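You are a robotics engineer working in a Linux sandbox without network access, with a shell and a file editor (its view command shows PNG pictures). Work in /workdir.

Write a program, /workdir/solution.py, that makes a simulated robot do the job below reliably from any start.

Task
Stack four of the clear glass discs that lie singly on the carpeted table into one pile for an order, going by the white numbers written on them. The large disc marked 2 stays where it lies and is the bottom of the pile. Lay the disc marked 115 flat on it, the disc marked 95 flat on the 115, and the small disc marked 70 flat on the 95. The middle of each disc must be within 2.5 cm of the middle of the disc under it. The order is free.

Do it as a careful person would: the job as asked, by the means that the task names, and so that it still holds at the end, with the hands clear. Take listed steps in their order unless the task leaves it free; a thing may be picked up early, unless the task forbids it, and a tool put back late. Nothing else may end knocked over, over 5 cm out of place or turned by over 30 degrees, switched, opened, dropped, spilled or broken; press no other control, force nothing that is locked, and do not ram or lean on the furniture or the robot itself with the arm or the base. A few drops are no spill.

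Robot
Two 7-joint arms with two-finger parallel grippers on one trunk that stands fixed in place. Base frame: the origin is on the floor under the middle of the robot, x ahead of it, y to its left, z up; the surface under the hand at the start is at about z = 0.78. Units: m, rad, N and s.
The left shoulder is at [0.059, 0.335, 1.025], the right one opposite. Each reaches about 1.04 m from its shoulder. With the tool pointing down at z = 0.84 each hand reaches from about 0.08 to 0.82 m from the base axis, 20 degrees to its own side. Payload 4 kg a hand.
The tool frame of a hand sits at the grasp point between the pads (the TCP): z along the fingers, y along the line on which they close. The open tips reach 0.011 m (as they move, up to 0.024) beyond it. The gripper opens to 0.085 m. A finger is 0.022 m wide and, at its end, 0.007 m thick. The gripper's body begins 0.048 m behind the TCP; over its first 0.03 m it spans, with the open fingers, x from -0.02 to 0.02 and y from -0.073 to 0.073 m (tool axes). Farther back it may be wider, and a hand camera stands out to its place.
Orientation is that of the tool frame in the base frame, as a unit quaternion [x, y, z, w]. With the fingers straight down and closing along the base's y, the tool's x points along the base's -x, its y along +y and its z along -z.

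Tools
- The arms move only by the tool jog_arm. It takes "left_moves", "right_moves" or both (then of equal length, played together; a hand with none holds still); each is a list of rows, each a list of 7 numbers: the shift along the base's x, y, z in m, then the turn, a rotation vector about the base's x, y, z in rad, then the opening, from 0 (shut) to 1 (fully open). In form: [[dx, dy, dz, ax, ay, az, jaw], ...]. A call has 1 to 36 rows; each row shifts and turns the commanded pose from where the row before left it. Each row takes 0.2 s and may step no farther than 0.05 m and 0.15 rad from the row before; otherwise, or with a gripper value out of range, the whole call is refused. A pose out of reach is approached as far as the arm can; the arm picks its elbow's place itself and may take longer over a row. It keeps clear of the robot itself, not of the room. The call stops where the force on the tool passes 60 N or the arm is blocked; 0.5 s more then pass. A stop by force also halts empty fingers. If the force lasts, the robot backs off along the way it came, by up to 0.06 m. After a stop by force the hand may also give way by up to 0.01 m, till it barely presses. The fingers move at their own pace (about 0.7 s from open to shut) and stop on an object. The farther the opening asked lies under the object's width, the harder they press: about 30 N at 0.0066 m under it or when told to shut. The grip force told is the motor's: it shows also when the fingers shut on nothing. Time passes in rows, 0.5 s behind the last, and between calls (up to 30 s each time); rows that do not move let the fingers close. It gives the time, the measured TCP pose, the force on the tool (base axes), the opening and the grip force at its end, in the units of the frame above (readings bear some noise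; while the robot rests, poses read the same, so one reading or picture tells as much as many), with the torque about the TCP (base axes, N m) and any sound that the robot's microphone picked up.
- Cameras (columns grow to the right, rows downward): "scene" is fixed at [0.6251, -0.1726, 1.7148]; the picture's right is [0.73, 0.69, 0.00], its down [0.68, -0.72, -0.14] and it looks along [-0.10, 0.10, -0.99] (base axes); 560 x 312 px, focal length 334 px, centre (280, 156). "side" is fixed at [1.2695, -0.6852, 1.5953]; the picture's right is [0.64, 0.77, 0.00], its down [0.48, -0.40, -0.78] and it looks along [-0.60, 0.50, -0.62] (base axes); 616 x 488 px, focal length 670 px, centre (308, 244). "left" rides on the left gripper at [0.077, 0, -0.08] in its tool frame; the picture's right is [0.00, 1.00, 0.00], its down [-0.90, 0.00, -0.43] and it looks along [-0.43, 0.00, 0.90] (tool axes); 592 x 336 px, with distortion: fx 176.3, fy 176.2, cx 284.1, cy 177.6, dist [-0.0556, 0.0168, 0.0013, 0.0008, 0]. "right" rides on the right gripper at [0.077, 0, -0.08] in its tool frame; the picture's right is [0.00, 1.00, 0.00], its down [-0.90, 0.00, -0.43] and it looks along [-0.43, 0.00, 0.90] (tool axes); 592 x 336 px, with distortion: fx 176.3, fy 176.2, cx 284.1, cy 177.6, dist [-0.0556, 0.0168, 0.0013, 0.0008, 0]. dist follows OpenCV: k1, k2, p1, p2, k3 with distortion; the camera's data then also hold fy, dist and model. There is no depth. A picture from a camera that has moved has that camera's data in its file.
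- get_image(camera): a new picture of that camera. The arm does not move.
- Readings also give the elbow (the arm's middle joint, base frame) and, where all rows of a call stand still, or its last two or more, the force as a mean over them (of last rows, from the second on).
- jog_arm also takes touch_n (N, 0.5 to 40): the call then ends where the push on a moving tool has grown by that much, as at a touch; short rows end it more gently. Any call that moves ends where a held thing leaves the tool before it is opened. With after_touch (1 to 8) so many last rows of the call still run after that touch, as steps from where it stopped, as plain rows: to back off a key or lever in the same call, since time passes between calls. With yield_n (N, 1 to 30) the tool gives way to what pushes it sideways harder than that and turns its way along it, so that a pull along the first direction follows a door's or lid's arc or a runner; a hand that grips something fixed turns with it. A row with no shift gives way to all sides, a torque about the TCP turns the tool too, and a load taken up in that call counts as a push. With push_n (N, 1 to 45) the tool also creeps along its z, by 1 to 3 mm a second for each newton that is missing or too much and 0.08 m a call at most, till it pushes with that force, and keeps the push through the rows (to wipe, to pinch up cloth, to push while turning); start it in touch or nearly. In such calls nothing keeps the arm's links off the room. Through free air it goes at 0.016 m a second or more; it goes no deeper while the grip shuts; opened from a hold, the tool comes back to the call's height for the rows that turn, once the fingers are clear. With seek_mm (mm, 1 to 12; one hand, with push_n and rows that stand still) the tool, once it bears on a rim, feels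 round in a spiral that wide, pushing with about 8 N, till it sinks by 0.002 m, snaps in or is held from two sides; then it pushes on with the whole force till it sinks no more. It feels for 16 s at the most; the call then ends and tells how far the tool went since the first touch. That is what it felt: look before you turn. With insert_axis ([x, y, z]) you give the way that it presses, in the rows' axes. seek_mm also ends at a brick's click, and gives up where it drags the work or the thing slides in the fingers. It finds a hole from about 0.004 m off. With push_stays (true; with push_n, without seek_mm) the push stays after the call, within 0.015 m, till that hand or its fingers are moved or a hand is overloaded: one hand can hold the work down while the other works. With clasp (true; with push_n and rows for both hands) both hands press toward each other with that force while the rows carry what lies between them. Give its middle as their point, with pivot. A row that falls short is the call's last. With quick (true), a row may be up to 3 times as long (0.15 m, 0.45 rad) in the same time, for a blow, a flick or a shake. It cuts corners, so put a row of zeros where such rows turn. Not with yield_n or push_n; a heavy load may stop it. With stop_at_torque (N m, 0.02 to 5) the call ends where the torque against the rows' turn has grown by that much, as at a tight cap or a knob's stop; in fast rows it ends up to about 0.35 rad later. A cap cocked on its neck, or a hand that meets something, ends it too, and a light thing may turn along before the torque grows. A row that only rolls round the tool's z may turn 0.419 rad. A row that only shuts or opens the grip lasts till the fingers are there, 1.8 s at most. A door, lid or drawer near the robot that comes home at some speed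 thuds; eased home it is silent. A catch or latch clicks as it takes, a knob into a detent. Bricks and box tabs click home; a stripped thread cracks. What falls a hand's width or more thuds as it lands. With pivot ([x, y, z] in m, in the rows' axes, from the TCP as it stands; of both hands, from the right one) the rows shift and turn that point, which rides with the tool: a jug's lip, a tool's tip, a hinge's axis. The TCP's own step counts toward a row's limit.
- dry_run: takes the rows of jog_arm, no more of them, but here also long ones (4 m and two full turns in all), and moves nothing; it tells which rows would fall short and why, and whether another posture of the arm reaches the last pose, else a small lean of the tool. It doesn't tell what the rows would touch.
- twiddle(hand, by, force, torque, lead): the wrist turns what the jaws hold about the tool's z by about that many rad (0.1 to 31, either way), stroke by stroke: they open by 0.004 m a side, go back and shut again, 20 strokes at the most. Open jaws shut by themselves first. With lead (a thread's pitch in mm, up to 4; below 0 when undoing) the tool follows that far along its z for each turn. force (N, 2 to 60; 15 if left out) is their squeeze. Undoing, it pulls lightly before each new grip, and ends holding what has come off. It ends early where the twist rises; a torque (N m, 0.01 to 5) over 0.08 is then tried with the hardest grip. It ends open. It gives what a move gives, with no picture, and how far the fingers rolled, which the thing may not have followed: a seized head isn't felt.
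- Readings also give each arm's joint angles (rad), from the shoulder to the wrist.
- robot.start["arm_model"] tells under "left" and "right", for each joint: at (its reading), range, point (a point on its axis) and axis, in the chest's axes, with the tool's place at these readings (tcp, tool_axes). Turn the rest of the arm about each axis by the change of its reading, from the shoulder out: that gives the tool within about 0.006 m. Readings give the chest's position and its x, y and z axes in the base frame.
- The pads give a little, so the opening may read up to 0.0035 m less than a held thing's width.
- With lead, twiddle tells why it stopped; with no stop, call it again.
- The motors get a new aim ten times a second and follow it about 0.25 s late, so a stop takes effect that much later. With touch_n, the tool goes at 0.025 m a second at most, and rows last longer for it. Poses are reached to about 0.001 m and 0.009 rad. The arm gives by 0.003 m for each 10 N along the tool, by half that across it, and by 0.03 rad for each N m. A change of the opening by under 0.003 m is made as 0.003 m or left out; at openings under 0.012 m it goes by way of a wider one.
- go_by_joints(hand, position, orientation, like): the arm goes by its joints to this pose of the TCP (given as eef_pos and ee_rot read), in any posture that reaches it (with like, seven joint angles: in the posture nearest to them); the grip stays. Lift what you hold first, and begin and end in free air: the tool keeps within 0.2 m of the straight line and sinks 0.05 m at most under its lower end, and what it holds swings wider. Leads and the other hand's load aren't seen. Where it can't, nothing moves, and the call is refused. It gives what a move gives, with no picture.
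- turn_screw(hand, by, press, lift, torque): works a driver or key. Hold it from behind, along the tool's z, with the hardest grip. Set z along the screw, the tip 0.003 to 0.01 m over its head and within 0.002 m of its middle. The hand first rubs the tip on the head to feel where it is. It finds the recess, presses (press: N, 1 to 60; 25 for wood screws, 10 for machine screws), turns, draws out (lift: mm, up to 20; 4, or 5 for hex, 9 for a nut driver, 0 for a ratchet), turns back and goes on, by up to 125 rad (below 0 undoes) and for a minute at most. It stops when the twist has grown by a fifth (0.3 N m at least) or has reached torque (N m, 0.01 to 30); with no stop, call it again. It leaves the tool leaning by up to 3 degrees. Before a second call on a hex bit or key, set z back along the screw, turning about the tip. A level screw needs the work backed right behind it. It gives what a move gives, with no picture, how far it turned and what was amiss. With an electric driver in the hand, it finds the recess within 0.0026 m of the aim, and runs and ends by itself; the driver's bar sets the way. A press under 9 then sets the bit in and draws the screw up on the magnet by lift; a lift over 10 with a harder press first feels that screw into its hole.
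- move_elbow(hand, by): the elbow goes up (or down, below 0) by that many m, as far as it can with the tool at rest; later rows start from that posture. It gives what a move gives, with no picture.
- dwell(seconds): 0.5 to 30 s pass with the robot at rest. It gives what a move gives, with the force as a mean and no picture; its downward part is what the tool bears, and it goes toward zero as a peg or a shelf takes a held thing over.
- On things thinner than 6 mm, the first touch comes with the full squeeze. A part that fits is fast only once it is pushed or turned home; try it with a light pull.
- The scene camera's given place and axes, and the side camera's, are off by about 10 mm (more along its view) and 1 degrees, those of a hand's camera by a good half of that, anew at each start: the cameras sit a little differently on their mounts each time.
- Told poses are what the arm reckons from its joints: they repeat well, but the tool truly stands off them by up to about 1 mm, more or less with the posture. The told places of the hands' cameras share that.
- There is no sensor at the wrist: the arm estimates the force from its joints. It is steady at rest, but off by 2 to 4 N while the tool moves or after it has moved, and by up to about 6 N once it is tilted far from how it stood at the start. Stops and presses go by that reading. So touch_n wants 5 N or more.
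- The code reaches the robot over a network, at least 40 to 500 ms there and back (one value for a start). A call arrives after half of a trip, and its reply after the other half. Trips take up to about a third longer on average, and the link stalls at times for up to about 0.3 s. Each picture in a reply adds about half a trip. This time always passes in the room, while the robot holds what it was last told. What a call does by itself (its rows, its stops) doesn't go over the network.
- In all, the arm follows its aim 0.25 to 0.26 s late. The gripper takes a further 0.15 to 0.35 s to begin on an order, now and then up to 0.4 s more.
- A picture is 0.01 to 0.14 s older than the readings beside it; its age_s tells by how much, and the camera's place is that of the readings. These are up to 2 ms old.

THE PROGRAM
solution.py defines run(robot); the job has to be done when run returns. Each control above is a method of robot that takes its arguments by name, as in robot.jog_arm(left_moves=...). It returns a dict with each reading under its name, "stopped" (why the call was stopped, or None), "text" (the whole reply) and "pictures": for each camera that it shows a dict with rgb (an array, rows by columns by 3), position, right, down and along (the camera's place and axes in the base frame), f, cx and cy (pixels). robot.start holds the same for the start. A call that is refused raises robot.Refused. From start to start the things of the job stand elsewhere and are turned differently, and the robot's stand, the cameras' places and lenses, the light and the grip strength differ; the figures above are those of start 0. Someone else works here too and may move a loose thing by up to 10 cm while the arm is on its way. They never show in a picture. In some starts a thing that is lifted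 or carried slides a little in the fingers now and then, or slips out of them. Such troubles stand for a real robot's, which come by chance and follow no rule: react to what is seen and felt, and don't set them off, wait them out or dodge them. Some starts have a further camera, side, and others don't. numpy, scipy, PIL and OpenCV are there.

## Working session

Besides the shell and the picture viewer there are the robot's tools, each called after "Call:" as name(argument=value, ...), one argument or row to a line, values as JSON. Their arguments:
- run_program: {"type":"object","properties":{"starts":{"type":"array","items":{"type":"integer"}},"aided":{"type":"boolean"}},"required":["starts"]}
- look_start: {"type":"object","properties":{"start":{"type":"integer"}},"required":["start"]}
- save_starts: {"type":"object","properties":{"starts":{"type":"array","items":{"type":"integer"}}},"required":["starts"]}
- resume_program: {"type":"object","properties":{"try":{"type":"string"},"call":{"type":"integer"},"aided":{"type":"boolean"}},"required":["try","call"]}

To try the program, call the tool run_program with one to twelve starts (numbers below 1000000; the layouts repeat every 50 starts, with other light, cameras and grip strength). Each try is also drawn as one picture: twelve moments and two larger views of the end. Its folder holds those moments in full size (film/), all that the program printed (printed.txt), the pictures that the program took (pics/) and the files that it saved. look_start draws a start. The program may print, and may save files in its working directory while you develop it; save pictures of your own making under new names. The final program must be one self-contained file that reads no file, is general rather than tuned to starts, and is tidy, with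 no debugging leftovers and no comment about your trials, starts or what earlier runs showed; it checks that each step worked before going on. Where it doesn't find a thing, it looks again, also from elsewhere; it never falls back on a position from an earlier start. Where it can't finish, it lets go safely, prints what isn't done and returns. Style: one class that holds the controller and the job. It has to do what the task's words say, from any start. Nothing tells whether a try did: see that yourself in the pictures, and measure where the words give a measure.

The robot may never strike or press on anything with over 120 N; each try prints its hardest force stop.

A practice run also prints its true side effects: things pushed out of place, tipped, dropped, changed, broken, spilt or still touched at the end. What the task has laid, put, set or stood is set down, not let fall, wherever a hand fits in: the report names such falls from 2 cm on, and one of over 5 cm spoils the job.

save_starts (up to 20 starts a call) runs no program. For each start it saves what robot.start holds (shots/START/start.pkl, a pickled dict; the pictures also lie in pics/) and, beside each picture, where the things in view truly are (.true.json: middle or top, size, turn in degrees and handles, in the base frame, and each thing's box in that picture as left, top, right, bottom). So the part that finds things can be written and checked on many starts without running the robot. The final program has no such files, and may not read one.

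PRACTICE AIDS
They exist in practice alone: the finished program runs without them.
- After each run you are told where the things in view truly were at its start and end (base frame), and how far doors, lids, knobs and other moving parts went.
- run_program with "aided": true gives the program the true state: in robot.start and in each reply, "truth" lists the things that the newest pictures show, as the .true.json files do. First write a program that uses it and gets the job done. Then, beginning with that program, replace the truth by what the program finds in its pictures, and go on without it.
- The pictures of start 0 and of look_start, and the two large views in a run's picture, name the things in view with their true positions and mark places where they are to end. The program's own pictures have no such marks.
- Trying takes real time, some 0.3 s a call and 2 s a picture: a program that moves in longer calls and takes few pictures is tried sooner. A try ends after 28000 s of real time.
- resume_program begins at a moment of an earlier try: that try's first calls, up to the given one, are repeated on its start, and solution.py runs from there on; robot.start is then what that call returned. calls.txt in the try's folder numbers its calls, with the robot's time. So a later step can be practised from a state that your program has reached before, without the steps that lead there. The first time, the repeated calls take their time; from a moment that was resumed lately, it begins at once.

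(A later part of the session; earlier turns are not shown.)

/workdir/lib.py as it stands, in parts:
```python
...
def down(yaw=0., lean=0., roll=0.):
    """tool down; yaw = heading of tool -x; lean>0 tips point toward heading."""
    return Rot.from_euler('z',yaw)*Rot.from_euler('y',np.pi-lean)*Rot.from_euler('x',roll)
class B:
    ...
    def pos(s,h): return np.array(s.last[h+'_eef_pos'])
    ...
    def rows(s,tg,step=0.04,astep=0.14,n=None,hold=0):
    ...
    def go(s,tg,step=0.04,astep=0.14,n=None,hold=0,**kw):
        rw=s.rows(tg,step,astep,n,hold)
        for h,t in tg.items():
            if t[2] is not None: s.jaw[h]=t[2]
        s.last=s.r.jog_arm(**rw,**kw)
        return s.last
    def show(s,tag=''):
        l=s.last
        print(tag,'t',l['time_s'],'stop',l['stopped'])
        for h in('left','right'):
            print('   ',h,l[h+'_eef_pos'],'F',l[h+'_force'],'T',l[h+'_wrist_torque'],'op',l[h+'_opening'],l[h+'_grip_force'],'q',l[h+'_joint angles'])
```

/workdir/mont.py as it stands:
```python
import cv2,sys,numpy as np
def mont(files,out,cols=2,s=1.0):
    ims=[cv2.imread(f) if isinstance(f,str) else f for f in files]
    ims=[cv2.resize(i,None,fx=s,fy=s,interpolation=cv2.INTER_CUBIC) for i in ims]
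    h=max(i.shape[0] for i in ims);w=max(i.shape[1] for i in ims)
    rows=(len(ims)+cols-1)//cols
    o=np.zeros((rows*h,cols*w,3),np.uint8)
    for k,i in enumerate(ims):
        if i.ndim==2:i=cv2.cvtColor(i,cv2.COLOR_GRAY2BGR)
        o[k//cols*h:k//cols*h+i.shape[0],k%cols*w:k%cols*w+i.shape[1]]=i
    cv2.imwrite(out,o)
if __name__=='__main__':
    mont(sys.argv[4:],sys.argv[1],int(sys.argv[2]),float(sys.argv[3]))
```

```bash
cd /workdir; ls -R runs/003_start0 | head -50; head -c 5000 runs/003_start0/printed.txt; cat runs/003_start0/calls.txt
```

```text
runs/003_start0:
calls.txt
film
film.png
pics
printed.txt
solution.py

runs/003_start0/film:
00_0s.png
01_0s.png
02_6s.png
03_6s.png
04_6s.png
05_6s.png
06_10s.png
07_10s.png
08_10s.png
09_10s.png
10_10s.png
11_10s.png

runs/003_start0/pics:
000_left.json
000_left.png
000_right.json
000_right.png
000_scene.json
000_scene.png
000_side.json
000_side.png
016_side.json
016_side.png
017_scene.json
017_scene.png
018_left.json
018_left.png
019_right.json
019_right.png
time_s: 2.9
left_eef_pos: [0.5249, 0.1602, 0.9293]
left_ee_rot: [0.591, 0.807, -0.002, -0.001]
left_force: [2.8, 0.2, -0.3]
left_wrist_torque: [0.03, 0.49, 0.11]
left_opening: 0.0337
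left_grip_force: 0.1
left_joint angles: [-0.206, 1.431, -2.042, 1.487, 1.454, 2.049, 3.063]
left_elbow: [0.4639, 0.4301, 1.0889]
right_eef_pos: [0.5149, -0.1777, 0.9429]
right_ee_rot: [-0.595, 0.804, -0.001, 0.0]
right_force: [-0.4, 0.0, 0.9]
right_wrist_torque: [-0.22, 0.03, 0.18]
right_opening: 0.0343
right_grip_force: 0.1
right_joint angles: [-0.253, 1.4, -2.049, 1.524, 1.403, 2.049, 3.061]
right_elbow: [0.4569, -0.448, 1.1022]
right hand out of reach, approached as far as the arm can: row 10 (row 10: joint 6, 7 at its end (1 is at the shoulder); short by 0.004 m and 0.035 rad)
left joints allow a turn about the tool's z of: [0.0, -6.283]
right joints allow a turn about the tool's z of: [6.283, 0.0]
chest position: [-0.0001, 0.0003, 1.0247]
chest axes: [[1.0, 0.0, 0.0], [0.0, 1.0, 0.0], [0.0, 0.0, 1.0]]
dict_keys(['stopped', 'text', 'time_s', 'left_eef_pos', 'left_ee_rot', 'left_force', 'left_wrist_torque', 'left_opening', 'left_grip_force', 'left_joint angles', 'left_elbow', 'right_eef_pos', 'right_ee_rot', 'right_force', 'right_wrist_torque', 'right_opening', 'right_grip_force', 'right_joint angles', 'right_elbow', 'right hand out of reach, approached as far as the arm can', "left joints allow a turn about the tool's z of", "right joints allow a turn about the tool's z of", 'chest position', 'chest axes', 'truth', 'pictures']) dict_keys([])
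0 t 3.7 stop None
    left [0.5233, 0.1576, 0.9291] F [1.1, -0.7, -0.5] T [0.16, 0.31, 0.03] op 0.0337 0.2 q [-0.206, 1.431, -2.042, 1.499, 1.454, 2.04, 3.061]
    right [0.5142, -0.1747, 0.942] F [-0.7, 0.4, 1.4] T [-0.3, -0.11, 0.15] op 0.0341 0.2 q [-0.246, 1.398, -2.044, 1.525, 1.403, 2.046, 3.065]
0 every row is in reach dict_keys(['stopped', 'text', 'every row is in reach', 'truth', 'pictures'])
5 t 4.7 stop None
    left [0.5222, 0.1556, 0.9286] F [2.2, 0.0, -0.4] T [0.07, 0.46, -0.04] op 0.0337 0.1 q [-0.202, 1.431, -2.04, 1.501, 1.452, 2.039, 3.065]
    right [0.5136, -0.1725, 0.9409] F [0.0, -1.0, -1.1] T [-0.15, -0.07, 0.17] op 0.0343 0.0 q [-0.248, 1.4, -2.046, 1.536, 1.407, 2.039, 3.065]
5 every row is in reach dict_keys(['stopped', 'text', 'every row is in reach', 'truth', 'pictures'])
10 t 5.7 stop None
    left [0.521, 0.1542, 0.9276] F [1.4, 0.6, -0.8] T [0.03, 0.34, -0.01] op 0.0337 0.1 q [-0.199, 1.443, -2.058, 1.515, 1.466, 2.047, 3.061]
    right [0.5132, -0.1697, 0.9391] F [-0.8, -0.4, -1.9] T [-0.24, -0.31, 0.12] op 0.0341 0.0 q [-0.239, 1.417, -2.063, 1.546, 1.422, 2.049, 3.061]
10 every row is in reach dict_keys(['stopped', 'text', 'every row is in reach', 'truth', 'pictures'])
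15 t 6.6 stop None
    left [0.52, 0.1522, 0.9277] F [1.4, 1.2, -0.9] T [-0.07, 0.36, -0.04] op 0.0337 0.1 q [-0.201, 1.443, -2.059, 1.524, 1.466, 2.04, 3.063]
    right [0.5126, -0.1673, 0.9385] F [-0.9, 0.2, -1.4] T [-0.34, -0.38, 0.15] op 0.0343 0.0 q [-0.243, 1.421, -2.066, 1.553, 1.422, 2.039, 3.058]
15 left hand would fall short: row 29 (row 29: the arm would meet the other arm; short by 0.004 m and 0.0 rad; another posture of the arm reaches the last pose) dict_keys(['stopped', 'text', 'left hand would fall short', 'truth', 'pictures'])
20 t 7.6 stop None
    left [0.5189, 0.1519, 0.9268] F [2.4, 0.4, -1.2] T [0.05, 0.48, -0.02] op 0.0337 0.0 q [-0.199, 1.463, -2.084, 1.532, 1.478, 2.053, 3.058]
    right [0.5119, -0.1657, 0.9383] F [-0.3, 0.0, -1.6] T [-0.25, -0.24, 0.12] op 0.0341 0.2 q [-0.237, 1.433, -2.086, 1.562, 1.435, 2.049, 3.058]
20 right hand would fall short: row 30 (row 30: the arm would meet the other arm; short by 0.004 m and 0.0 rad; another posture of the arm reaches the last pose) dict_keys(['stopped', 'text', 'right hand would fall short', 'truth', 'pictures'])
30 t 8.5 stop None
    left [0.5184, 0.1499, 0.9265] F [1.2, 0.0, 0.0] T [0.12, 0.33, 0.0] op 0.0337 0.1 q [-0.209, 1.47, -2.096, 1.541, 1.477, 2.04, 3.065]
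    right [0.5113, -0.1635, 0.937] F [-0.5, -0.7, 1.2] T [-0.19, -0.28, 0.07] op 0.0343 0.1 q [-0.239, 1.449, -2.107, 1.571, 1.443, 2.051, 3.058]
30 every row is in reach dict_keys(['stopped', 'text', 'every row is in reach', 'truth', 'pictures'])
taken dict_keys(['stopped', 'text', 'taken', 'truth', 'pictures'])
taken dict_keys(['stopped', 'text', 'taken', 'truth', 'pictures'])
taken dict_keys(['stopped', 'text', 'taken', 'truth', 'pictures'])
taken dict_keys(['stopped', 'text', 'taken', 'truth', 'pictures'])
1 2.9 s jog_arm
2 3.7 s jog_arm
3 3.9 s dry_run
4 4.7 s jog_arm
5 4.8 s dry_run
6 5.7 s jog_arm
7 5.8 s dry_run
8 6.6 s jog_arm
9 6.7 s dry_run
10 7.6 s jog_arm
11 7.7 s dry_run
12 8.5 s jog_arm
13 8.6 s dry_run
14 9.5 s jog_arm
15 9.6 s get_image
16 9.8 s get_image
17 10.0 s get_image
18 10.2 s get_image
```

View /workdir/runs/003_start0/film.png

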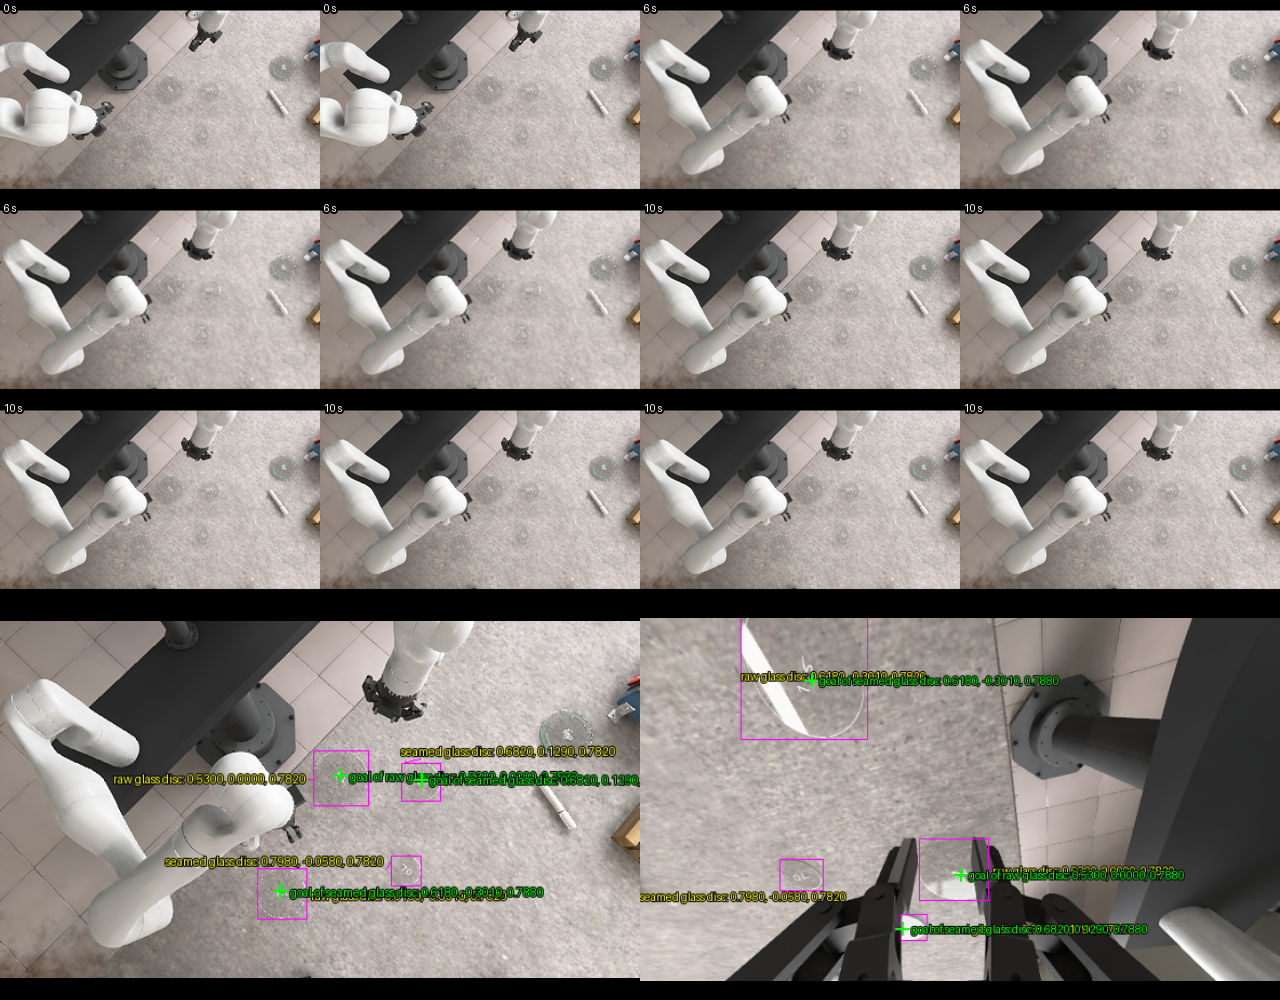

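```bash
cd /workdir; cat >> lib.py <<'E'

class Kin:
    def __init__(s,start,h):
        m=start['arm_model'][h]
        s.at=np.array(m['at']);s.lim=np.array(m['range']);s.pt=np.array(m['point']);s.ax=np.array(m['axis'],float)
        s.ax/=np.linalg.norm(s.ax,axis=1,keepdims=True)
        s.tcp=np.array(m['tcp']);s.R0=Rot.from_matrix(np.array(m['tool_axes']).T).as_matrix()
        s.o=np.array(start['chest position'])
    def fk(s,q):
        Rs=Rot.from_rotvec(s.ax*(np.array(q)-s.at)[:,None]).as_matrix()
        R=np.eye(3);t=np.zeros(3);P=[];A=[]
        for k in range(7):
            P.append(R@s.pt[k]+t+s.o);A.append(R@s.ax[k])
            t=t+R@(s.pt[k]-Rs[k]@s.pt[k]);R=R@Rs[k]
        return R@s.tcp+t+s.o,R@s.R0,np.array(P),np.array(A)
    def ik(s,p,R,q0,it=100):
        q=np.array(q0,float);Rm=R.as_matrix()
        for _ in range(it):
            pp,RR,P,A=s.fk(q)
            e=np.r_[p-pp,0.3*Rot.from_matrix(Rm@RR.T).as_rotvec()]
            J=np.vstack([np.cross(A,pp-P).T,0.3*A.T])
            dq=J.T@np.linalg.solve(J@J.T+1e-4*np.eye(6),e)
            n=np.abs(dq).max()
            q=q+dq*min(1,0.2/max(n,1e-9))
            q[[1,3,5]]=np.clip(q[[1,3,5]],s.lim[[1,3,5],0],s.lim[[1,3,5],1])
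            if np.linalg.norm(e)<1e-5:break
        return q,np.linalg.norm(e)
E
python3 - <<'E'
from lib import *
np.set_printoptions(precision=3,suppress=True,linewidth=150)
st=pickle.load(open('shots/0/start.pkl','rb'))
for h,sg in(('left',1),('right',-1)):
    k=Kin(st,h)
    print(k.fk(k.at)[:2])
    for p in [(0.38,0.06),(0.53,0.06),(0.63,0.06),(0.63,0.0),(0.7,0),(0.6,-0.15),(0.45,-0.15),(0.6,0.25)]:
        q,e=k.ik(np.array([p[0],p[1]*sg,0.805]),down(0,0),k.at)
        q[6]+=np.pi/2
        q,e=k.ik(np.array([p[0],p[1]*sg,0.805]),down(-sg*np.pi/2,0.1),q)
        print(h,p,q,round(e,4),k.fk(q)[2][3])
E
```

```text
(array([0.506, 0.199, 0.969]), array([[-1.   ,  0.   ,  0.001],
       [ 0.   ,  1.   , -0.   ],
       [-0.001, -0.   , -1.   ]]))
left (0.38, 0.06) [ 0.268  0.653 -0.533  1.978  0.457  0.562  3.63 ] 0.0 [0.306 0.269 1.361]
left (0.53, 0.06) [ 0.157  0.859 -0.548  1.517  0.435  0.84   3.894] 0.0 [0.373 0.287 1.302]
left (0.63, 0.06) [ 0.161  1.029 -0.543  1.109  0.424  1.067  4.054] 0.0 [0.415 0.279 1.244]
left (0.63, 0.0) [ 0.277  1.085 -0.537  0.969  0.426  1.134  3.998] 0.0 [0.418 0.235 1.224]
left (0.7, 0) [ 0.333  1.272 -0.523  0.492  0.417  1.385  4.153] 0.0 [0.441 0.205 1.151]
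left (0.6, -0.15) [ 0.582  1.254 -0.513  0.535  0.423  1.342  3.887] 0.0 [0.397 0.116 1.159]
left (0.45, -0.15) [ 0.607  0.976 -0.52   1.225  0.443  0.972  3.566] 0.0 [0.348 0.138 1.263]
left (0.6, 0.25) [-0.215  0.886 -0.553  1.457  0.411  0.905  4.298] 0.0 [0.375 0.405 1.294]
(array([ 0.454, -0.299,  1.045]), array([[-1.   ,  0.001,  0.002],
       [ 0.001,  1.   ,  0.001],
       [-0.002,  0.001, -1.   ]]))
right (0.38, 0.06) [-0.017  0.87  -1.037  1.969  0.975  0.816  3.168] 0.0 [ 0.378 -0.344  1.3  ]
right (0.53, 0.06) [-0.068  1.073 -1.073  1.508  0.952  1.078  3.539] 0.0 [ 0.426 -0.363  1.23 ]
right (0.63, 0.06) [-0.005  1.206 -1.08   1.101  0.947  1.258  3.793] 0.0 [ 0.451 -0.34   1.18 ]
right (0.63, 0.0) [ 0.134  1.238 -1.062  0.961  0.939  1.299  3.775] 0.0 [ 0.453 -0.285  1.167]
right (0.7, 0) [ 0.262  1.358 -1.057  0.486  0.941  1.471  4.036] 0.0 [ 0.458 -0.232  1.119]
right (0.6, -0.15) [ 0.507  1.338 -1.014  0.53   0.916  1.428  3.767] 0.0 [ 0.421 -0.139  1.127]
right (0.45, -0.15) [ 0.435  1.134 -0.995  1.218  0.912  1.15   3.305] 0.0 [ 0.407 -0.178  1.208]
right (0.6, 0.25) [-0.445  1.129 -1.136  1.447  0.975  1.168  3.926] 0.0 [ 0.397 -0.501  1.21 ]
```

```bash
cd /workdir; cat > solution.py <<'E'
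import sys; sys.path.insert(0,'/workdir')
from lib import *
def run(robot):
    b=B(robot)
    b.go({'left':([0.53,0.25,0.97],down(0),0.4),'right':([0.53,-0.25,0.97],down(0),0.4)})
    for h,sg in(('left',1),('right',-1)):
        k=Kin(robot.start,h)
        p=np.array([0.53,sg*0.18,0.95]);R=down(-sg*np.pi/2,0.1)
        q,e=k.ik(p,R,[0.0,0.8,-0.5,1.5,0.43,0.9,-2.3])
        print(q,e)
        b.last=robot.go_by_joints(hand=h,position=list(p),orientation=list(R.as_quat()),like=list(q))
        b.show(h)
    print(b.last['text'])
    for lean in [0,4,8,12,16]:
        b.go({'left':([0.53,0.11,0.85],down(-np.pi/2,np.radians(lean)),0.4),'right':([0.53,-0.11,0.85],down(np.pi/2,np.radians(lean)),0.4)})
        rw=b.rows({'left':([0.53,0.02,0.85],None,None),'right':([0.53,-0.02,0.85],None,None)},n=30)
        r=robot.dry_run(**rw)
        print(lean,r['text'])
        r=b.go({'left':([0.53,0.03,0.85],None,None),'right':([0.53,-0.03,0.85],None,None)},n=30,touch_n=6)
        b.show(lean); print([k for k in r if k not in robot.start],[l for l in r['text'].split('\n') if 'short' in l])
        if lean==8:
            for c in ['side','scene','left','right']: robot.get_image(camera=c)
E
```

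```text
(no output)
```

Call:
run_program(
  starts=[2],
)

```text
start 2: the program ran to its end; ended at 71 s after 22 calls; force stops 0; side effects: none; picture: runs/004_start2/film.png
truly, at the start (base frame, m): raw glass disc middle [0.593, -0.2, 0.782], turned -65.0 degrees; raw glass disc middle [0.532, 0.04, 0.782], turned -80.0 degrees; seamed glass disc middle [0.671, 0.203, 0.782], turned 28.0 degrees; seamed glass disc middle [0.767, 0.009, 0.782], turned 136.0 degrees; curled sandpaper middle [0.821, -0.382, 0.801], its own corners [[0.858, -0.407, 0.83], [0.783, -0.36, 0.83], [0.792, -0.344, 0.81], [0.867, -0.39, 0.809]], 36% lying open
truly, at the end (base frame, m): raw glass disc middle [0.593, -0.2, 0.782], turned -65.0 degrees; raw glass disc middle [0.532, 0.04, 0.782], turned -80.0 degrees; seamed glass disc middle [0.671, 0.203, 0.782], turned 28.0 degrees; seamed glass disc middle [0.767, 0.009, 0.782], turned 136.0 degrees
bout the tool's z of", "right joints allow a turn about the tool's z of", 'stopped in row 24 (left hand)'] []
4 every row is in reach
4 t 46.6 stop stopped in row 26 (right hand): the force on the tool changed by as much as was asked (hand on the other arm); the commanded pose now lies on the row's line, as far along as the tool got
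    left [0.5299, 0.0468, 0.8498] F [1.5, 0.9, 0.9] T [-0.05, 0.12, -0.01] op 0.0336 0.1 q [-0.037, 1.052, -1.161, 1.424, 0.946, 1.234, -2.759]
    right [0.5296, -0.0472, 0.8486] F [-1.5, 0.3, 0.0] T [-0.1, -0.16, 0.0] op 0.0339 0.1 q [0.236, 0.791, -0.483, 1.44, 0.342, 0.962, -2.347]
["left joints allow a turn about the tool's z of", "right joints allow a turn about the tool's z of", 'stopped in row 26 (right hand)'] []
8 every row is in reach
8 t 54.1 stop stopped in row 29 (right hand): the force on the tool changed by as much as was asked (hand on the other arm); the commanded pose now lies on the row's line, as far along as the tool got
    left [0.5323, 0.04, 0.8501] F [0.1, 2.3, 2.1] T [-0.1, -0.07, 0.03] op 0.0336 0.0 q [-0.075, 1.054, -1.173, 1.447, 0.923, 1.162, -2.73]
    right [0.5304, -0.041, 0.8507] F [-1.7, -0.3, -0.3] T [-0.09, -0.28, -0.13] op 0.0339 0.0 q [0.185, 0.787, -0.518, 1.468, 0.305, 0.904, -2.313]
["left joints allow a turn about the tool's z of", "right joints allow a turn about the tool's z of", 'stopped in row 29 (right hand)'] []
12 every row is in reach
12 t 63.0 stop stopped in row 30 (left hand): the force on the tool changed by as much as was asked (hand on the other arm); the commanded pose now lies on the row's line, as far along as the tool got
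    left [0.5303, 0.0341, 0.85] F [1.7, 0.9, 0.0] T [-0.1, 0.33, -0.01] op 0.0336 0.1 q [-0.112, 1.052, -1.182, 1.491, 0.913, 1.086, -2.723]
    right [0.5299, -0.0349, 0.8495] F [-1.8, 0.7, 0.6] T [-0.2, -0.33, 0.04] op 0.0339 0.0 q [0.141, 0.787, -0.546, 1.503, 0.267, 0.838, -2.269]
["left joints allow a turn about the tool's z of", "right joints allow a turn about the tool's z of", 'stopped in row 30 (left hand)'] []
16 every row is in reach
16 t 71.0 stop None
    left [0.5293, 0.0286, 0.8503] F [1.5, 1.2, 1.0] T [-0.07, 0.3, -0.07] op 0.0336 0.2 q [-0.155, 1.07, -1.208, 1.515, 0.897, 1.03, -2.698]
    right [0.5298, -0.0321, 0.8503] F [-1.0, 0.8, 0.1] T [-0.22, -0.33, -0.1] op 0.0339 0.1 q [0.091, 0.785, -0.572, 1.538, 0.215, 0.777, -2.201]
["left joints allow a turn about the tool's z of", "right joints allow a turn about the tool's z of"] []
```

```bash
cd /workdir; cut -c1-260 runs/004_start2/printed.txt | head -42; ls runs/004_start2/pics; python3 mont.py v/a.png 2 1.4 runs/004_start2/pics/0{1,2}*.png
```

```text
[-0.16091228  0.59358452 -0.66756129  1.50258874  0.29096429  1.12652019
 -2.10390569] 3.382665679432336e-06
left t 16.3 stop None
    left [0.5296, 0.1803, 0.9498] F [1.8, 1.7, 0.3] T [-0.22, 0.23, -0.03] op 0.0336 0.0 q [-0.124, 0.578, -0.606, 1.504, 0.253, 1.119, -2.073]
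    right [0.5295, -0.2496, 0.9696] F [-0.7, 1.4, -0.3] T [-0.13, -0.07, -0.07] op 0.0339 0.0 q [-0.288, 0.574, -0.747, 1.491, 0.403, 1.236, 2.628]
[-0.16012198  0.59411309 -0.66740278  1.50218131  0.29111951  1.12656379
 -2.1044608 ] 3.31772444129859e-06
right t 30.7 stop None
    left [0.5296, 0.1804, 0.9498] F [1.2, 2.2, -0.1] T [-0.15, 0.18, 0.0] op 0.0336 0.1 q [-0.124, 0.578, -0.604, 1.504, 0.253, 1.119, -2.073]
    right [0.5304, -0.18, 0.9504] F [-0.9, 0.5, -0.2] T [-0.08, -0.19, 0.08] op 0.0339 0.1 q [-0.122, 0.578, -0.595, 1.501, 0.241, 1.121, -2.061]
time_s: 30.7
left_eef_pos: [0.5296, 0.1804, 0.9498]
left_ee_rot: [0.706, 0.706, -0.034, 0.034]
left_force: [1.2, 2.2, -0.1]
left_wrist_torque: [-0.15, 0.18, 0.0]
left_opening: 0.0336
left_grip_force: 0.1
left_joint angles: [-0.124, 0.578, -0.604, 1.504, 0.253, 1.119, -2.073]
left_elbow: [0.284, 0.365, 1.3789]
right_eef_pos: [0.5304, -0.18, 0.9504]
right_ee_rot: [0.706, -0.706, -0.036, -0.035]
right_force: [-0.9, 0.5, -0.2]
right_wrist_torque: [-0.08, -0.19, 0.08]
right_opening: 0.0339
right_grip_force: 0.1
right_joint angles: [-0.122, 0.578, -0.595, 1.501, 0.241, 1.121, -2.061]
right_elbow: [0.2841, -0.364, 1.379]
chest position: [0.0001, -0.0001, 1.0248]
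chest axes: [[1.0, 0.0, 0.0], [0.0, 1.0, 0.0], [0.0, 0.0, 1.0]]
0 every row is in reach
0 t 39.3 stop stopped in row 24 (left hand): the force on the tool changed by as much as was asked (hand on the other arm); the commanded pose now lies on the row's line, as far along as the tool got
    left [0.5312, 0.0513, 0.8503] F [3.3, 1.1, -0.7] T [-0.04, 0.46, -0.05] op 0.0336 0.1 q [0.003, 1.047, -1.136, 1.395, 0.956, 1.288, -2.765]
    right [0.5302, -0.0534, 0.85] F [-1.9, -0.6, 0.8] T [0.09, -0.24, -0.07] op 0.0339 0.0 q [0.269, 0.799, -0.475, 1.41, 0.393, 1.023, -2.396]
["left joints allow a turn about the tool's z of", "right joints allow a turn about the tool's z of", 'stopped in row 24 (left hand)'] []
4 every row is in reach
4 t 46.6 stop stopped in row 26 (right hand): the force on the tool changed by as much as was asked (hand on the other arm); the commanded pose now lies on the row's line, as far along as the tool got
    left [0.5299, 0.0468, 0.8498] F [1.5, 0.9, 0.9] T [-0.05, 0.12, -0.01] op 0.0336 0.1 q [-0.037, 1.052, -1.161, 1.424, 0.946, 1.234, -2.759]
    right [0.5296, -0.0472, 0.8486] F [-1.5, 0.3, 0.0] T [-0.1, -0.16, 0.0] op 0.0339 0.1 q [0.236, 0.791, -0.483, 1.44, 0.342, 0.962, -2.347]
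["left joints allow a turn about the tool's z of", "right joints allow a turn about the tool's z of", 'stopped in row 26 (right hand)'] []
8 every row is in reach
8 t 54.1 stop stopped in row 29 (right hand): the force on the tool changed by as much as was asked (hand on the other arm); the commanded pose now lies on the row's line, as far along as the tool got
    left [0.5323, 0.04, 0.8501] F [0.1, 2.3, 2.1] T [-0.1, -0.07, 0.03] op 0.0336 0.0 q [-0.075, 1.054, -1.173, 1.447, 0.923, 1.162, -2.73]
000_left.json
000_left.png
000_right.json
000_right.png
000_scene.json
000_scene.png
000_side.json
000_side.png
018_side.json
018_side.png
019_scene.json
019_scene.png
020_left.json
020_left.png
021_right.json
021_right.png
```

View /workdir/v/a.png

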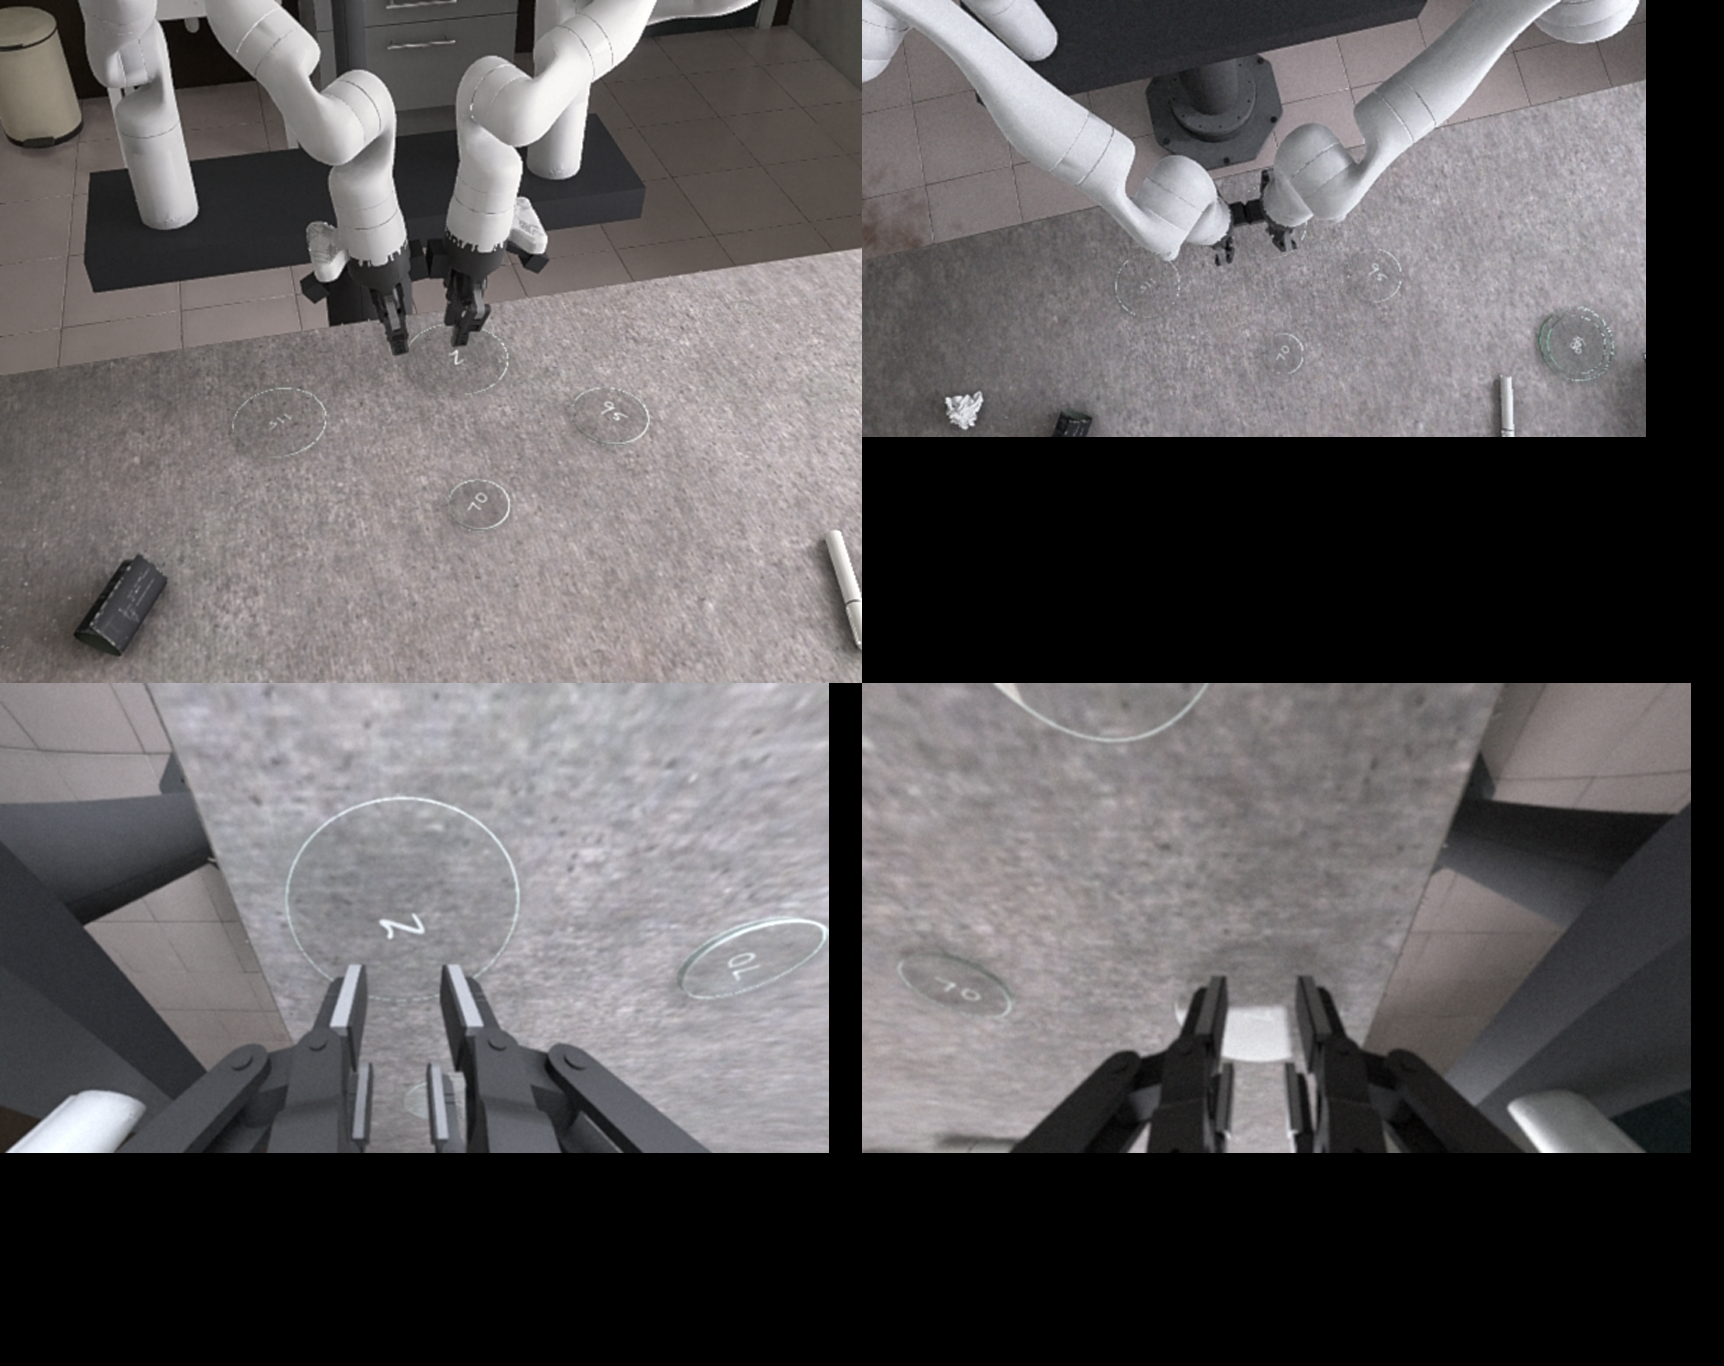

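```bash
cd /workdir; cat >> lib.py <<'E'

def truth(robot,cam='side'):
    r=robot.get_image(camera=cam)
    return {round(t['size'][0]*1000):t for t in r['truth'] if 'size' in t and 'disc' in t['name']}
def brief(b,tag):
    l=b.last
    print(tag,'t',l['time_s'],(l['stopped'] or '')[:60],*[f"| {h[0]} {l[h+'_eef_pos']} F{l[h+'_force']} o{l[h+'_opening']}" for h in('left','right')])
E
cat > solution.py <<'E'
import sys; sys.path.insert(0,'/workdir')
from lib import *
def run(robot):
    b=B(robot)
    T={round(t['size'][0]*1000):t for t in robot.start['truth'] if 'size' in t}
    J=0.4; lean=np.radians(2)
    RL,RR=down(-np.pi/2,lean),down(np.pi/2,lean)
    b.go({'left':([0.45,0.25,0.97],down(0),J),'right':([0.45,-0.25,0.97],down(0),J)})
    for h,sg in(('left',1),('right',-1)):
        k=Kin(robot.start,h)
        p=np.array([0.45,sg*0.18,0.95]);R=down(-sg*np.pi/2,lean)
        q,e=k.ik(p,R,[0.0,0.8,-0.5,1.5,0.43,0.9,-2.3])
        b.last=robot.go_by_joints(hand=h,position=list(p),orientation=list(R.as_quat()),like=list(q))
    c=np.array(T[95]['centre']);r=0.0475;w=0.034
    d=np.sqrt(r*r-w*w/4)+0.011
    b.go({'left':([c[0],c[1]+d+0.012,0.83],RL,J),'right':([c[0],c[1]-d-0.012,0.83],RR,J)});brief(b,'above')
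    z={}
    for h in('left','right'):
        p=b.pos(h);p[2]=0.81
        b.go({h:(p,None,None)});brief(b,'near')
        p[2]=0.795
        b.go({h:(p,None,None)},step=0.001,touch_n=5);brief(b,'touch')
        b.last=robot.dwell(seconds=0.6);brief(b,'dwell')
        z[h]=b.pos(h)[2]
        for k in range(3):
            b.last=robot.jog_arm(**{h+'_moves':[[0,0,0.0005,0,0,0,J]]});brief(b,'up')
    b.go({'left':([c[0],c[1]+d+0.012,z['left']+0.001],RL,J),'right':([c[0],c[1]-d-0.012,z['right']+0.001],RR,J)});brief(b,'ready')
    def both(dl,dr,n=1,**kw):
        b.last=robot.jog_arm(left_moves=[[*map(float,np.array(dl)/n),0,0,0,J]]*n,right_moves=[[*map(float,np.array(dr)/n),0,0,0,J]]*n,**kw)
    both([0,-0.010,0],[0,0.010,0],5);brief(b,'in')
    for k in range(10):
        both([0,-0.0006,0],[0,0.0006,0]);brief(b,'in')
        if (b.last['left_force'][1]-b.last['right_force'][1])/2>12:break
    print(truth(robot)[95]); robot.get_image(camera='left')
    both([0,0,0.025],[0,0,0.025],5);brief(b,'lift')
    print(truth(robot)[95]); robot.get_image(camera='left')
    e=np.array(T[136]['centre'])-c;e[2]=0
    both(e,e,12);brief(b,'carry')
    print(truth(robot)[95])
    both([0,0,-0.017],[0,0,-0.017],5);brief(b,'lower')
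    for k in range(4):
        both([0,0,-0.001],[0,0,-0.001]);brief(b,'lower')
    print(truth(robot)[95])
    both([0,0.008,0],[0,-0.008,0],4);brief(b,'out')
    both([0,0.03,0.08],[0,-0.03,0.08],4);brief(b,'out')
    print(truth(robot))
E
```

```text
(no output)
```

Call:
run_program(
  starts=[19],
  aided=true,
)

```text
start 19: the program ran to its end; ended at 71 s after 44 calls; force stops 0; side effects: none; picture: runs/005_start19/film.png
truly, at the start (base frame, m): raw glass disc middle [0.41, -0.2, 0.782], turned -90.0 degrees; raw glass disc middle [0.38, 0.0, 0.782], turned -90.0 degrees; seamed glass disc middle [0.503, 0.174, 0.782], turned 73.0 degrees; seamed glass disc middle [0.67, -0.035, 0.782], turned -167.0 degrees; raw glass disc middle [0.72, 0.464, 0.792], turned -10.0 degrees; raw glass disc middle [0.72, 0.467, 0.787], turned -50.0 degrees; paint marker middle [0.81, 0.31, 0.789], turned -15.0 degrees; raw glass disc middle [0.72, 0.47, 0.782], turned -90.0 degrees
truly, at the end (base frame, m): raw glass disc middle [0.41, -0.2, 0.782], turned -90.0 degrees; raw glass disc middle [0.38, 0.0, 0.782], turned -90.0 degrees; seamed glass disc middle [0.38, 0.001, 0.787], turned 73.0 degrees; seamed glass disc middle [0.67, -0.035, 0.782], turned -167.0 degrees
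, 0.8048] F[2.0, 6.4, 2.0] o0.0338 | r [0.5031, 0.1191, 0.8043] F[-0.6, -7.0, 3.4] o0.0349
in t 57.8  | l [0.5034, 0.23, 0.8048] F[1.9, 7.3, 2.0] o0.0338 | r [0.5034, 0.1193, 0.8042] F[-1.8, -8.3, 3.6] o0.0349
{'name': 'seamed glass disc', 'centre': [0.503, 0.175, 0.782], 'size': [0.095, 0.095, 0.005], 'yaw': 73.0, 'tilt': 0, 'foot_top_z': [0.78, 0.785]}
lift t 59.7  | l [0.503, 0.2296, 0.8284] F[0.5, 8.9, -1.1] o0.0338 | r [0.5029, 0.1187, 0.8275] F[0.4, -6.9, 0.6] o0.0349
{'name': 'seamed glass disc', 'centre': [0.503, 0.174, 0.806], 'size': [0.095, 0.095, 0.005], 'yaw': 73.0, 'tilt': 0, 'foot_top_z': [0.803, 0.809]}
carry t 63.0  | l [0.38, 0.0563, 0.8279] F[2.0, 7.5, 0.3] o0.0338 | r [0.38, -0.0544, 0.8287] F[1.1, -5.8, 1.2] o0.0349
{'name': 'seamed glass disc', 'centre': [0.38, 0.001, 0.806], 'size': [0.095, 0.095, 0.005], 'yaw': 73.0, 'tilt': 1, 'foot_top_z': [0.803, 0.809]}
lower t 64.8  | l [0.3802, 0.0561, 0.8111] F[1.9, 7.3, 1.6] o0.0338 | r [0.3801, -0.0547, 0.8112] F[1.5, -7.8, 0.9] o0.0349
lower t 65.5  | l [0.3799, 0.0554, 0.8099] F[2.8, 6.6, 2.5] o0.0338 | r [0.3796, -0.0553, 0.8101] F[0.8, -6.8, 0.6] o0.0349
lower t 66.3  | l [0.3803, 0.0558, 0.8097] F[2.3, 7.1, 2.5] o0.0338 | r [0.38, -0.0548, 0.8097] F[0.3, -7.6, 2.2] o0.0349
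lower t 67.1  | l [0.3804, 0.0558, 0.8096] F[1.7, 7.1, 4.5] o0.0338 | r [0.38, -0.0548, 0.8096] F[1.0, -6.4, 2.7] o0.0349
lower t 67.9  | l [0.3803, 0.0558, 0.8094] F[2.7, 8.0, 6.5] o0.0338 | r [0.3799, -0.0548, 0.8096] F[1.0, -8.2, 5.2] o0.0349
{'name': 'seamed glass disc', 'centre': [0.38, 0.001, 0.787], 'size': [0.095, 0.095, 0.005], 'yaw': 73.0, 'tilt': 0, 'foot_top_z': [0.785, 0.79]}
out t 69.5  | l [0.3802, 0.0594, 0.8086] F[1.8, -1.1, 1.1] o0.0335 | r [0.3805, -0.0588, 0.8082] F[1.8, 1.0, 0.8] o0.0346
out t 71.1  | l [0.3804, 0.0891, 0.8888] F[1.4, -1.4, 0.8] o0.0335 | r [0.3804, -0.089, 0.8882] F[0.9, 0.5, 2.3] o0.0346
{115: {'name': 'raw glass disc', 'centre': [0.41, -0.2, 0.782], 'size': [0.115, 0.115, 0.005], 'yaw': -90.0, 'tilt': 0, 'foot_top_z': [0.78, 0.785]}, 136: {'name': 'raw glass disc', 'centre': [0.38, 0.0, 0.782], 'size': [0.136, 0.136, 0.005], 'yaw': -90.0, 'tilt': 0, 'foot_top_z': [0.78, 0.785]}, 95: {'name': 'seamed glass disc', 'centre': [0.38, 0.001, 0.787], 'size': [0.095, 0.095, 0.005], 'yaw': 73.0, 'tilt': 0, 'foot_top_z': [0.785, 0.79]}, 70: {'name': 'seamed glass disc', 'centre': [0.67, -0.035, 0.782], 'size': [0.07, 0.07, 0.005], 'yaw': -167.0, 'tilt': 0, 'foot_top_z': [0.78, 0.785]}}
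```

```bash
cd /workdir; cut -c1-230 $(ls -d runs/* | tail -1)/printed.txt
```

```text
above t 32.6  | l [0.5038, 0.2415, 0.8298] F[1.6, -0.5, 0.8] o0.0335 | r [0.503, 0.1068, 0.829] F[-0.4, 0.5, 2.4] o0.0346
near t 33.4  | l [0.5033, 0.2416, 0.8102] F[1.2, 1.3, 2.0] o0.0335 | r [0.5027, 0.107, 0.8295] F[-0.1, 0.3, 3.0] o0.0346
touch t 36.4 stopped in row 12 (left hand): the force on the tool changed | l [0.5034, 0.2416, 0.8036] F[2.2, -1.0, 2.0] o0.0335 | r [0.5027, 0.107, 0.8294] F[-0.2, 0.2, 3.0] o0.0346
dwell t 37.6  | l [0.5034, 0.2416, 0.8036] F[2.2, -0.8, 1.8] o0.0335 | r [0.5027, 0.107, 0.8294] F[-0.2, 0.2, 3.0] o0.0346
up t 38.4  | l [0.5034, 0.2416, 0.8036] F[2.3, -0.9, 1.6] o0.0335 | r [0.5027, 0.107, 0.8294] F[-0.2, 0.2, 3.1] o0.0346
up t 39.2  | l [0.5035, 0.2418, 0.8049] F[2.5, 0.2, 0.8] o0.0335 | r [0.5027, 0.107, 0.8294] F[-0.2, 0.2, 3.0] o0.0346
up t 40.0  | l [0.5034, 0.2418, 0.8048] F[2.5, -0.1, 0.9] o0.0335 | r [0.5027, 0.107, 0.8294] F[-0.2, 0.2, 3.1] o0.0346
near t 40.8  | l [0.5034, 0.2418, 0.8048] F[2.3, 0.0, 1.0] o0.0335 | r [0.5023, 0.1073, 0.8107] F[1.8, 0.7, 1.6] o0.0346
touch t 43.5 stopped in row 10 (right hand): the force on the tool change | l [0.5034, 0.2418, 0.8048] F[2.2, 0.2, 1.1] o0.0335 | r [0.5023, 0.1069, 0.8026] F[0.5, 0.9, 4.0] o0.0346
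dwell t 44.7  | l [0.5034, 0.2418, 0.8048] F[2.3, 0.0, 1.0] o0.0335 | r [0.5024, 0.1069, 0.8026] F[0.5, 0.9, 3.5] o0.0346
up t 45.5  | l [0.5034, 0.2418, 0.8048] F[2.4, 0.2, 0.8] o0.0335 | r [0.5024, 0.1069, 0.8026] F[0.4, 0.9, 3.5] o0.0346
up t 46.3  | l [0.5034, 0.2418, 0.8048] F[2.3, 0.3, 1.1] o0.0335 | r [0.5025, 0.1066, 0.8035] F[1.0, 0.6, 2.4] o0.0346
up t 47.1  | l [0.5034, 0.2418, 0.8048] F[2.3, 0.3, 1.1] o0.0335 | r [0.5025, 0.1066, 0.8034] F[1.0, 0.5, 2.4] o0.0346
ready t 48.0  | l [0.5034, 0.2418, 0.8048] F[2.2, 0.3, 1.0] o0.0335 | r [0.5029, 0.107, 0.8045] F[1.0, 0.3, 1.9] o0.0346
in t 49.6  | l [0.5026, 0.2313, 0.8048] F[1.7, 0.7, 1.0] o0.0335 | r [0.503, 0.1171, 0.8043] F[-0.1, -0.6, 2.6] o0.0346
in t 50.4  | l [0.5031, 0.2304, 0.8051] F[1.5, 0.1, 1.2] o0.0335 | r [0.503, 0.117, 0.8044] F[-0.1, -0.7, 2.6] o0.0346
in t 51.2  | l [0.5029, 0.2305, 0.8049] F[1.7, 0.0, 1.1] o0.0335 | r [0.5031, 0.118, 0.8042] F[0.2, -1.1, 2.6] o0.0346
in t 52.1  | l [0.5033, 0.2298, 0.805] F[1.7, 1.2, 1.4] o0.0338 | r [0.503, 0.1183, 0.804] F[0.1, -2.4, 2.5] o0.0346
in t 53.0  | l [0.5033, 0.2299, 0.805] F[2.0, 1.9, 1.3] o0.0338 | r [0.503, 0.1184, 0.804] F[0.3, -2.9, 2.5] o0.0346
in t 53.8  | l [0.5033, 0.2299, 0.8047] F[1.0, 2.5, 3.1] o0.0338 | r [0.5029, 0.1185, 0.8041] F[0.2, -3.7, 2.6] o0.0346
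in t 54.5  | l [0.5032, 0.23, 0.8047] F[2.5, 3.9, 1.8] o0.0338 | r [0.5031, 0.119, 0.8042] F[-1.0, -5.6, 2.9] o0.0349
in t 55.4  | l [0.5032, 0.23, 0.8047] F[2.2, 4.9, 2.0] o0.0338 | r [0.5032, 0.119, 0.8042] F[-1.0, -5.6, 3.0] o0.0349
in t 56.2  | l [0.5032, 0.23, 0.8047] F[2.1, 4.7, 1.9] o0.0338 | r [0.5031, 0.1191, 0.8043] F[-0.6, -6.9, 3.3] o0.0349
in t 57.0  | l [0.5032, 0.2299, 0.8048] F[2.0, 6.4, 2.0] o0.0338 | r [0.5031, 0.1191, 0.8043] F[-0.6, -7.0, 3.4] o0.0349
in t 57.8  | l [0.5034, 0.23, 0.8048] F[1.9, 7.3, 2.0] o0.0338 | r [0.5034, 0.1193, 0.8042] F[-1.8, -8.3, 3.6] o0.0349
{'name': 'seamed glass disc', 'centre': [0.503, 0.175, 0.782], 'size': [0.095, 0.095, 0.005], 'yaw': 73.0, 'tilt': 0, 'foot_top_z': [0.78, 0.785]}
lift t 59.7  | l [0.503, 0.2296, 0.8284] F[0.5, 8.9, -1.1] o0.0338 | r [0.5029, 0.1187, 0.8275] F[0.4, -6.9, 0.6] o0.0349
{'name': 'seamed glass disc', 'centre': [0.503, 0.174, 0.806], 'size': [0.095, 0.095, 0.005], 'yaw': 73.0, 'tilt': 0, 'foot_top_z': [0.803, 0.809]}
carry t 63.0  | l [0.38, 0.0563, 0.8279] F[2.0, 7.5, 0.3] o0.0338 | r [0.38, -0.0544, 0.8287] F[1.1, -5.8, 1.2] o0.0349
{'name': 'seamed glass disc', 'centre': [0.38, 0.001, 0.806], 'size': [0.095, 0.095, 0.005], 'yaw': 73.0, 'tilt': 1, 'foot_top_z': [0.803, 0.809]}
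lower t 64.8  | l [0.3802, 0.0561, 0.8111] F[1.9, 7.3, 1.6] o0.0338 | r [0.3801, -0.0547, 0.8112] F[1.5, -7.8, 0.9] o0.0349
lower t 65.5  | l [0.3799, 0.0554, 0.8099] F[2.8, 6.6, 2.5] o0.0338 | r [0.3796, -0.0553, 0.8101] F[0.8, -6.8, 0.6] o0.0349
lower t 66.3  | l [0.3803, 0.0558, 0.8097] F[2.3, 7.1, 2.5] o0.0338 | r [0.38, -0.0548, 0.8097] F[0.3, -7.6, 2.2] o0.0349
lower t 67.1  | l [0.3804, 0.0558, 0.8096] F[1.7, 7.1, 4.5] o0.0338 | r [0.38, -0.0548, 0.8096] F[1.0, -6.4, 2.7] o0.0349
lower t 67.9  | l [0.3803, 0.0558, 0.8094] F[2.7, 8.0, 6.5] o0.0338 | r [0.3799, -0.0548, 0.8096] F[1.0, -8.2, 5.2] o0.0349
{'name': 'seamed glass disc', 'centre': [0.38, 0.001, 0.787], 'size': [0.095, 0.095, 0.005], 'yaw': 73.0, 'tilt': 0, 'foot_top_z': [0.785, 0.79]}
out t 69.5  | l [0.3802, 0.0594, 0.8086] F[1.8, -1.1, 1.1] o0.0335 | r [0.3805, -0.0588, 0.8082] F[1.8, 1.0, 0.8] o0.0346
out t 71.1  | l [0.3804, 0.0891, 0.8888] F[1.4, -1.4, 0.8] o0.0335 | r [0.3804, -0.089, 0.8882] F[0.9, 0.5, 2.3] o0.0346
{115: {'name': 'raw glass disc', 'centre': [0.41, -0.2, 0.782], 'size': [0.115, 0.115, 0.005], 'yaw': -90.0, 'tilt': 0, 'foot_top_z': [0.78, 0.785]}, 136: {'name': 'raw glass disc', 'centre': [0.38, 0.0, 0.782], 'size': [0.136, 0.
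```

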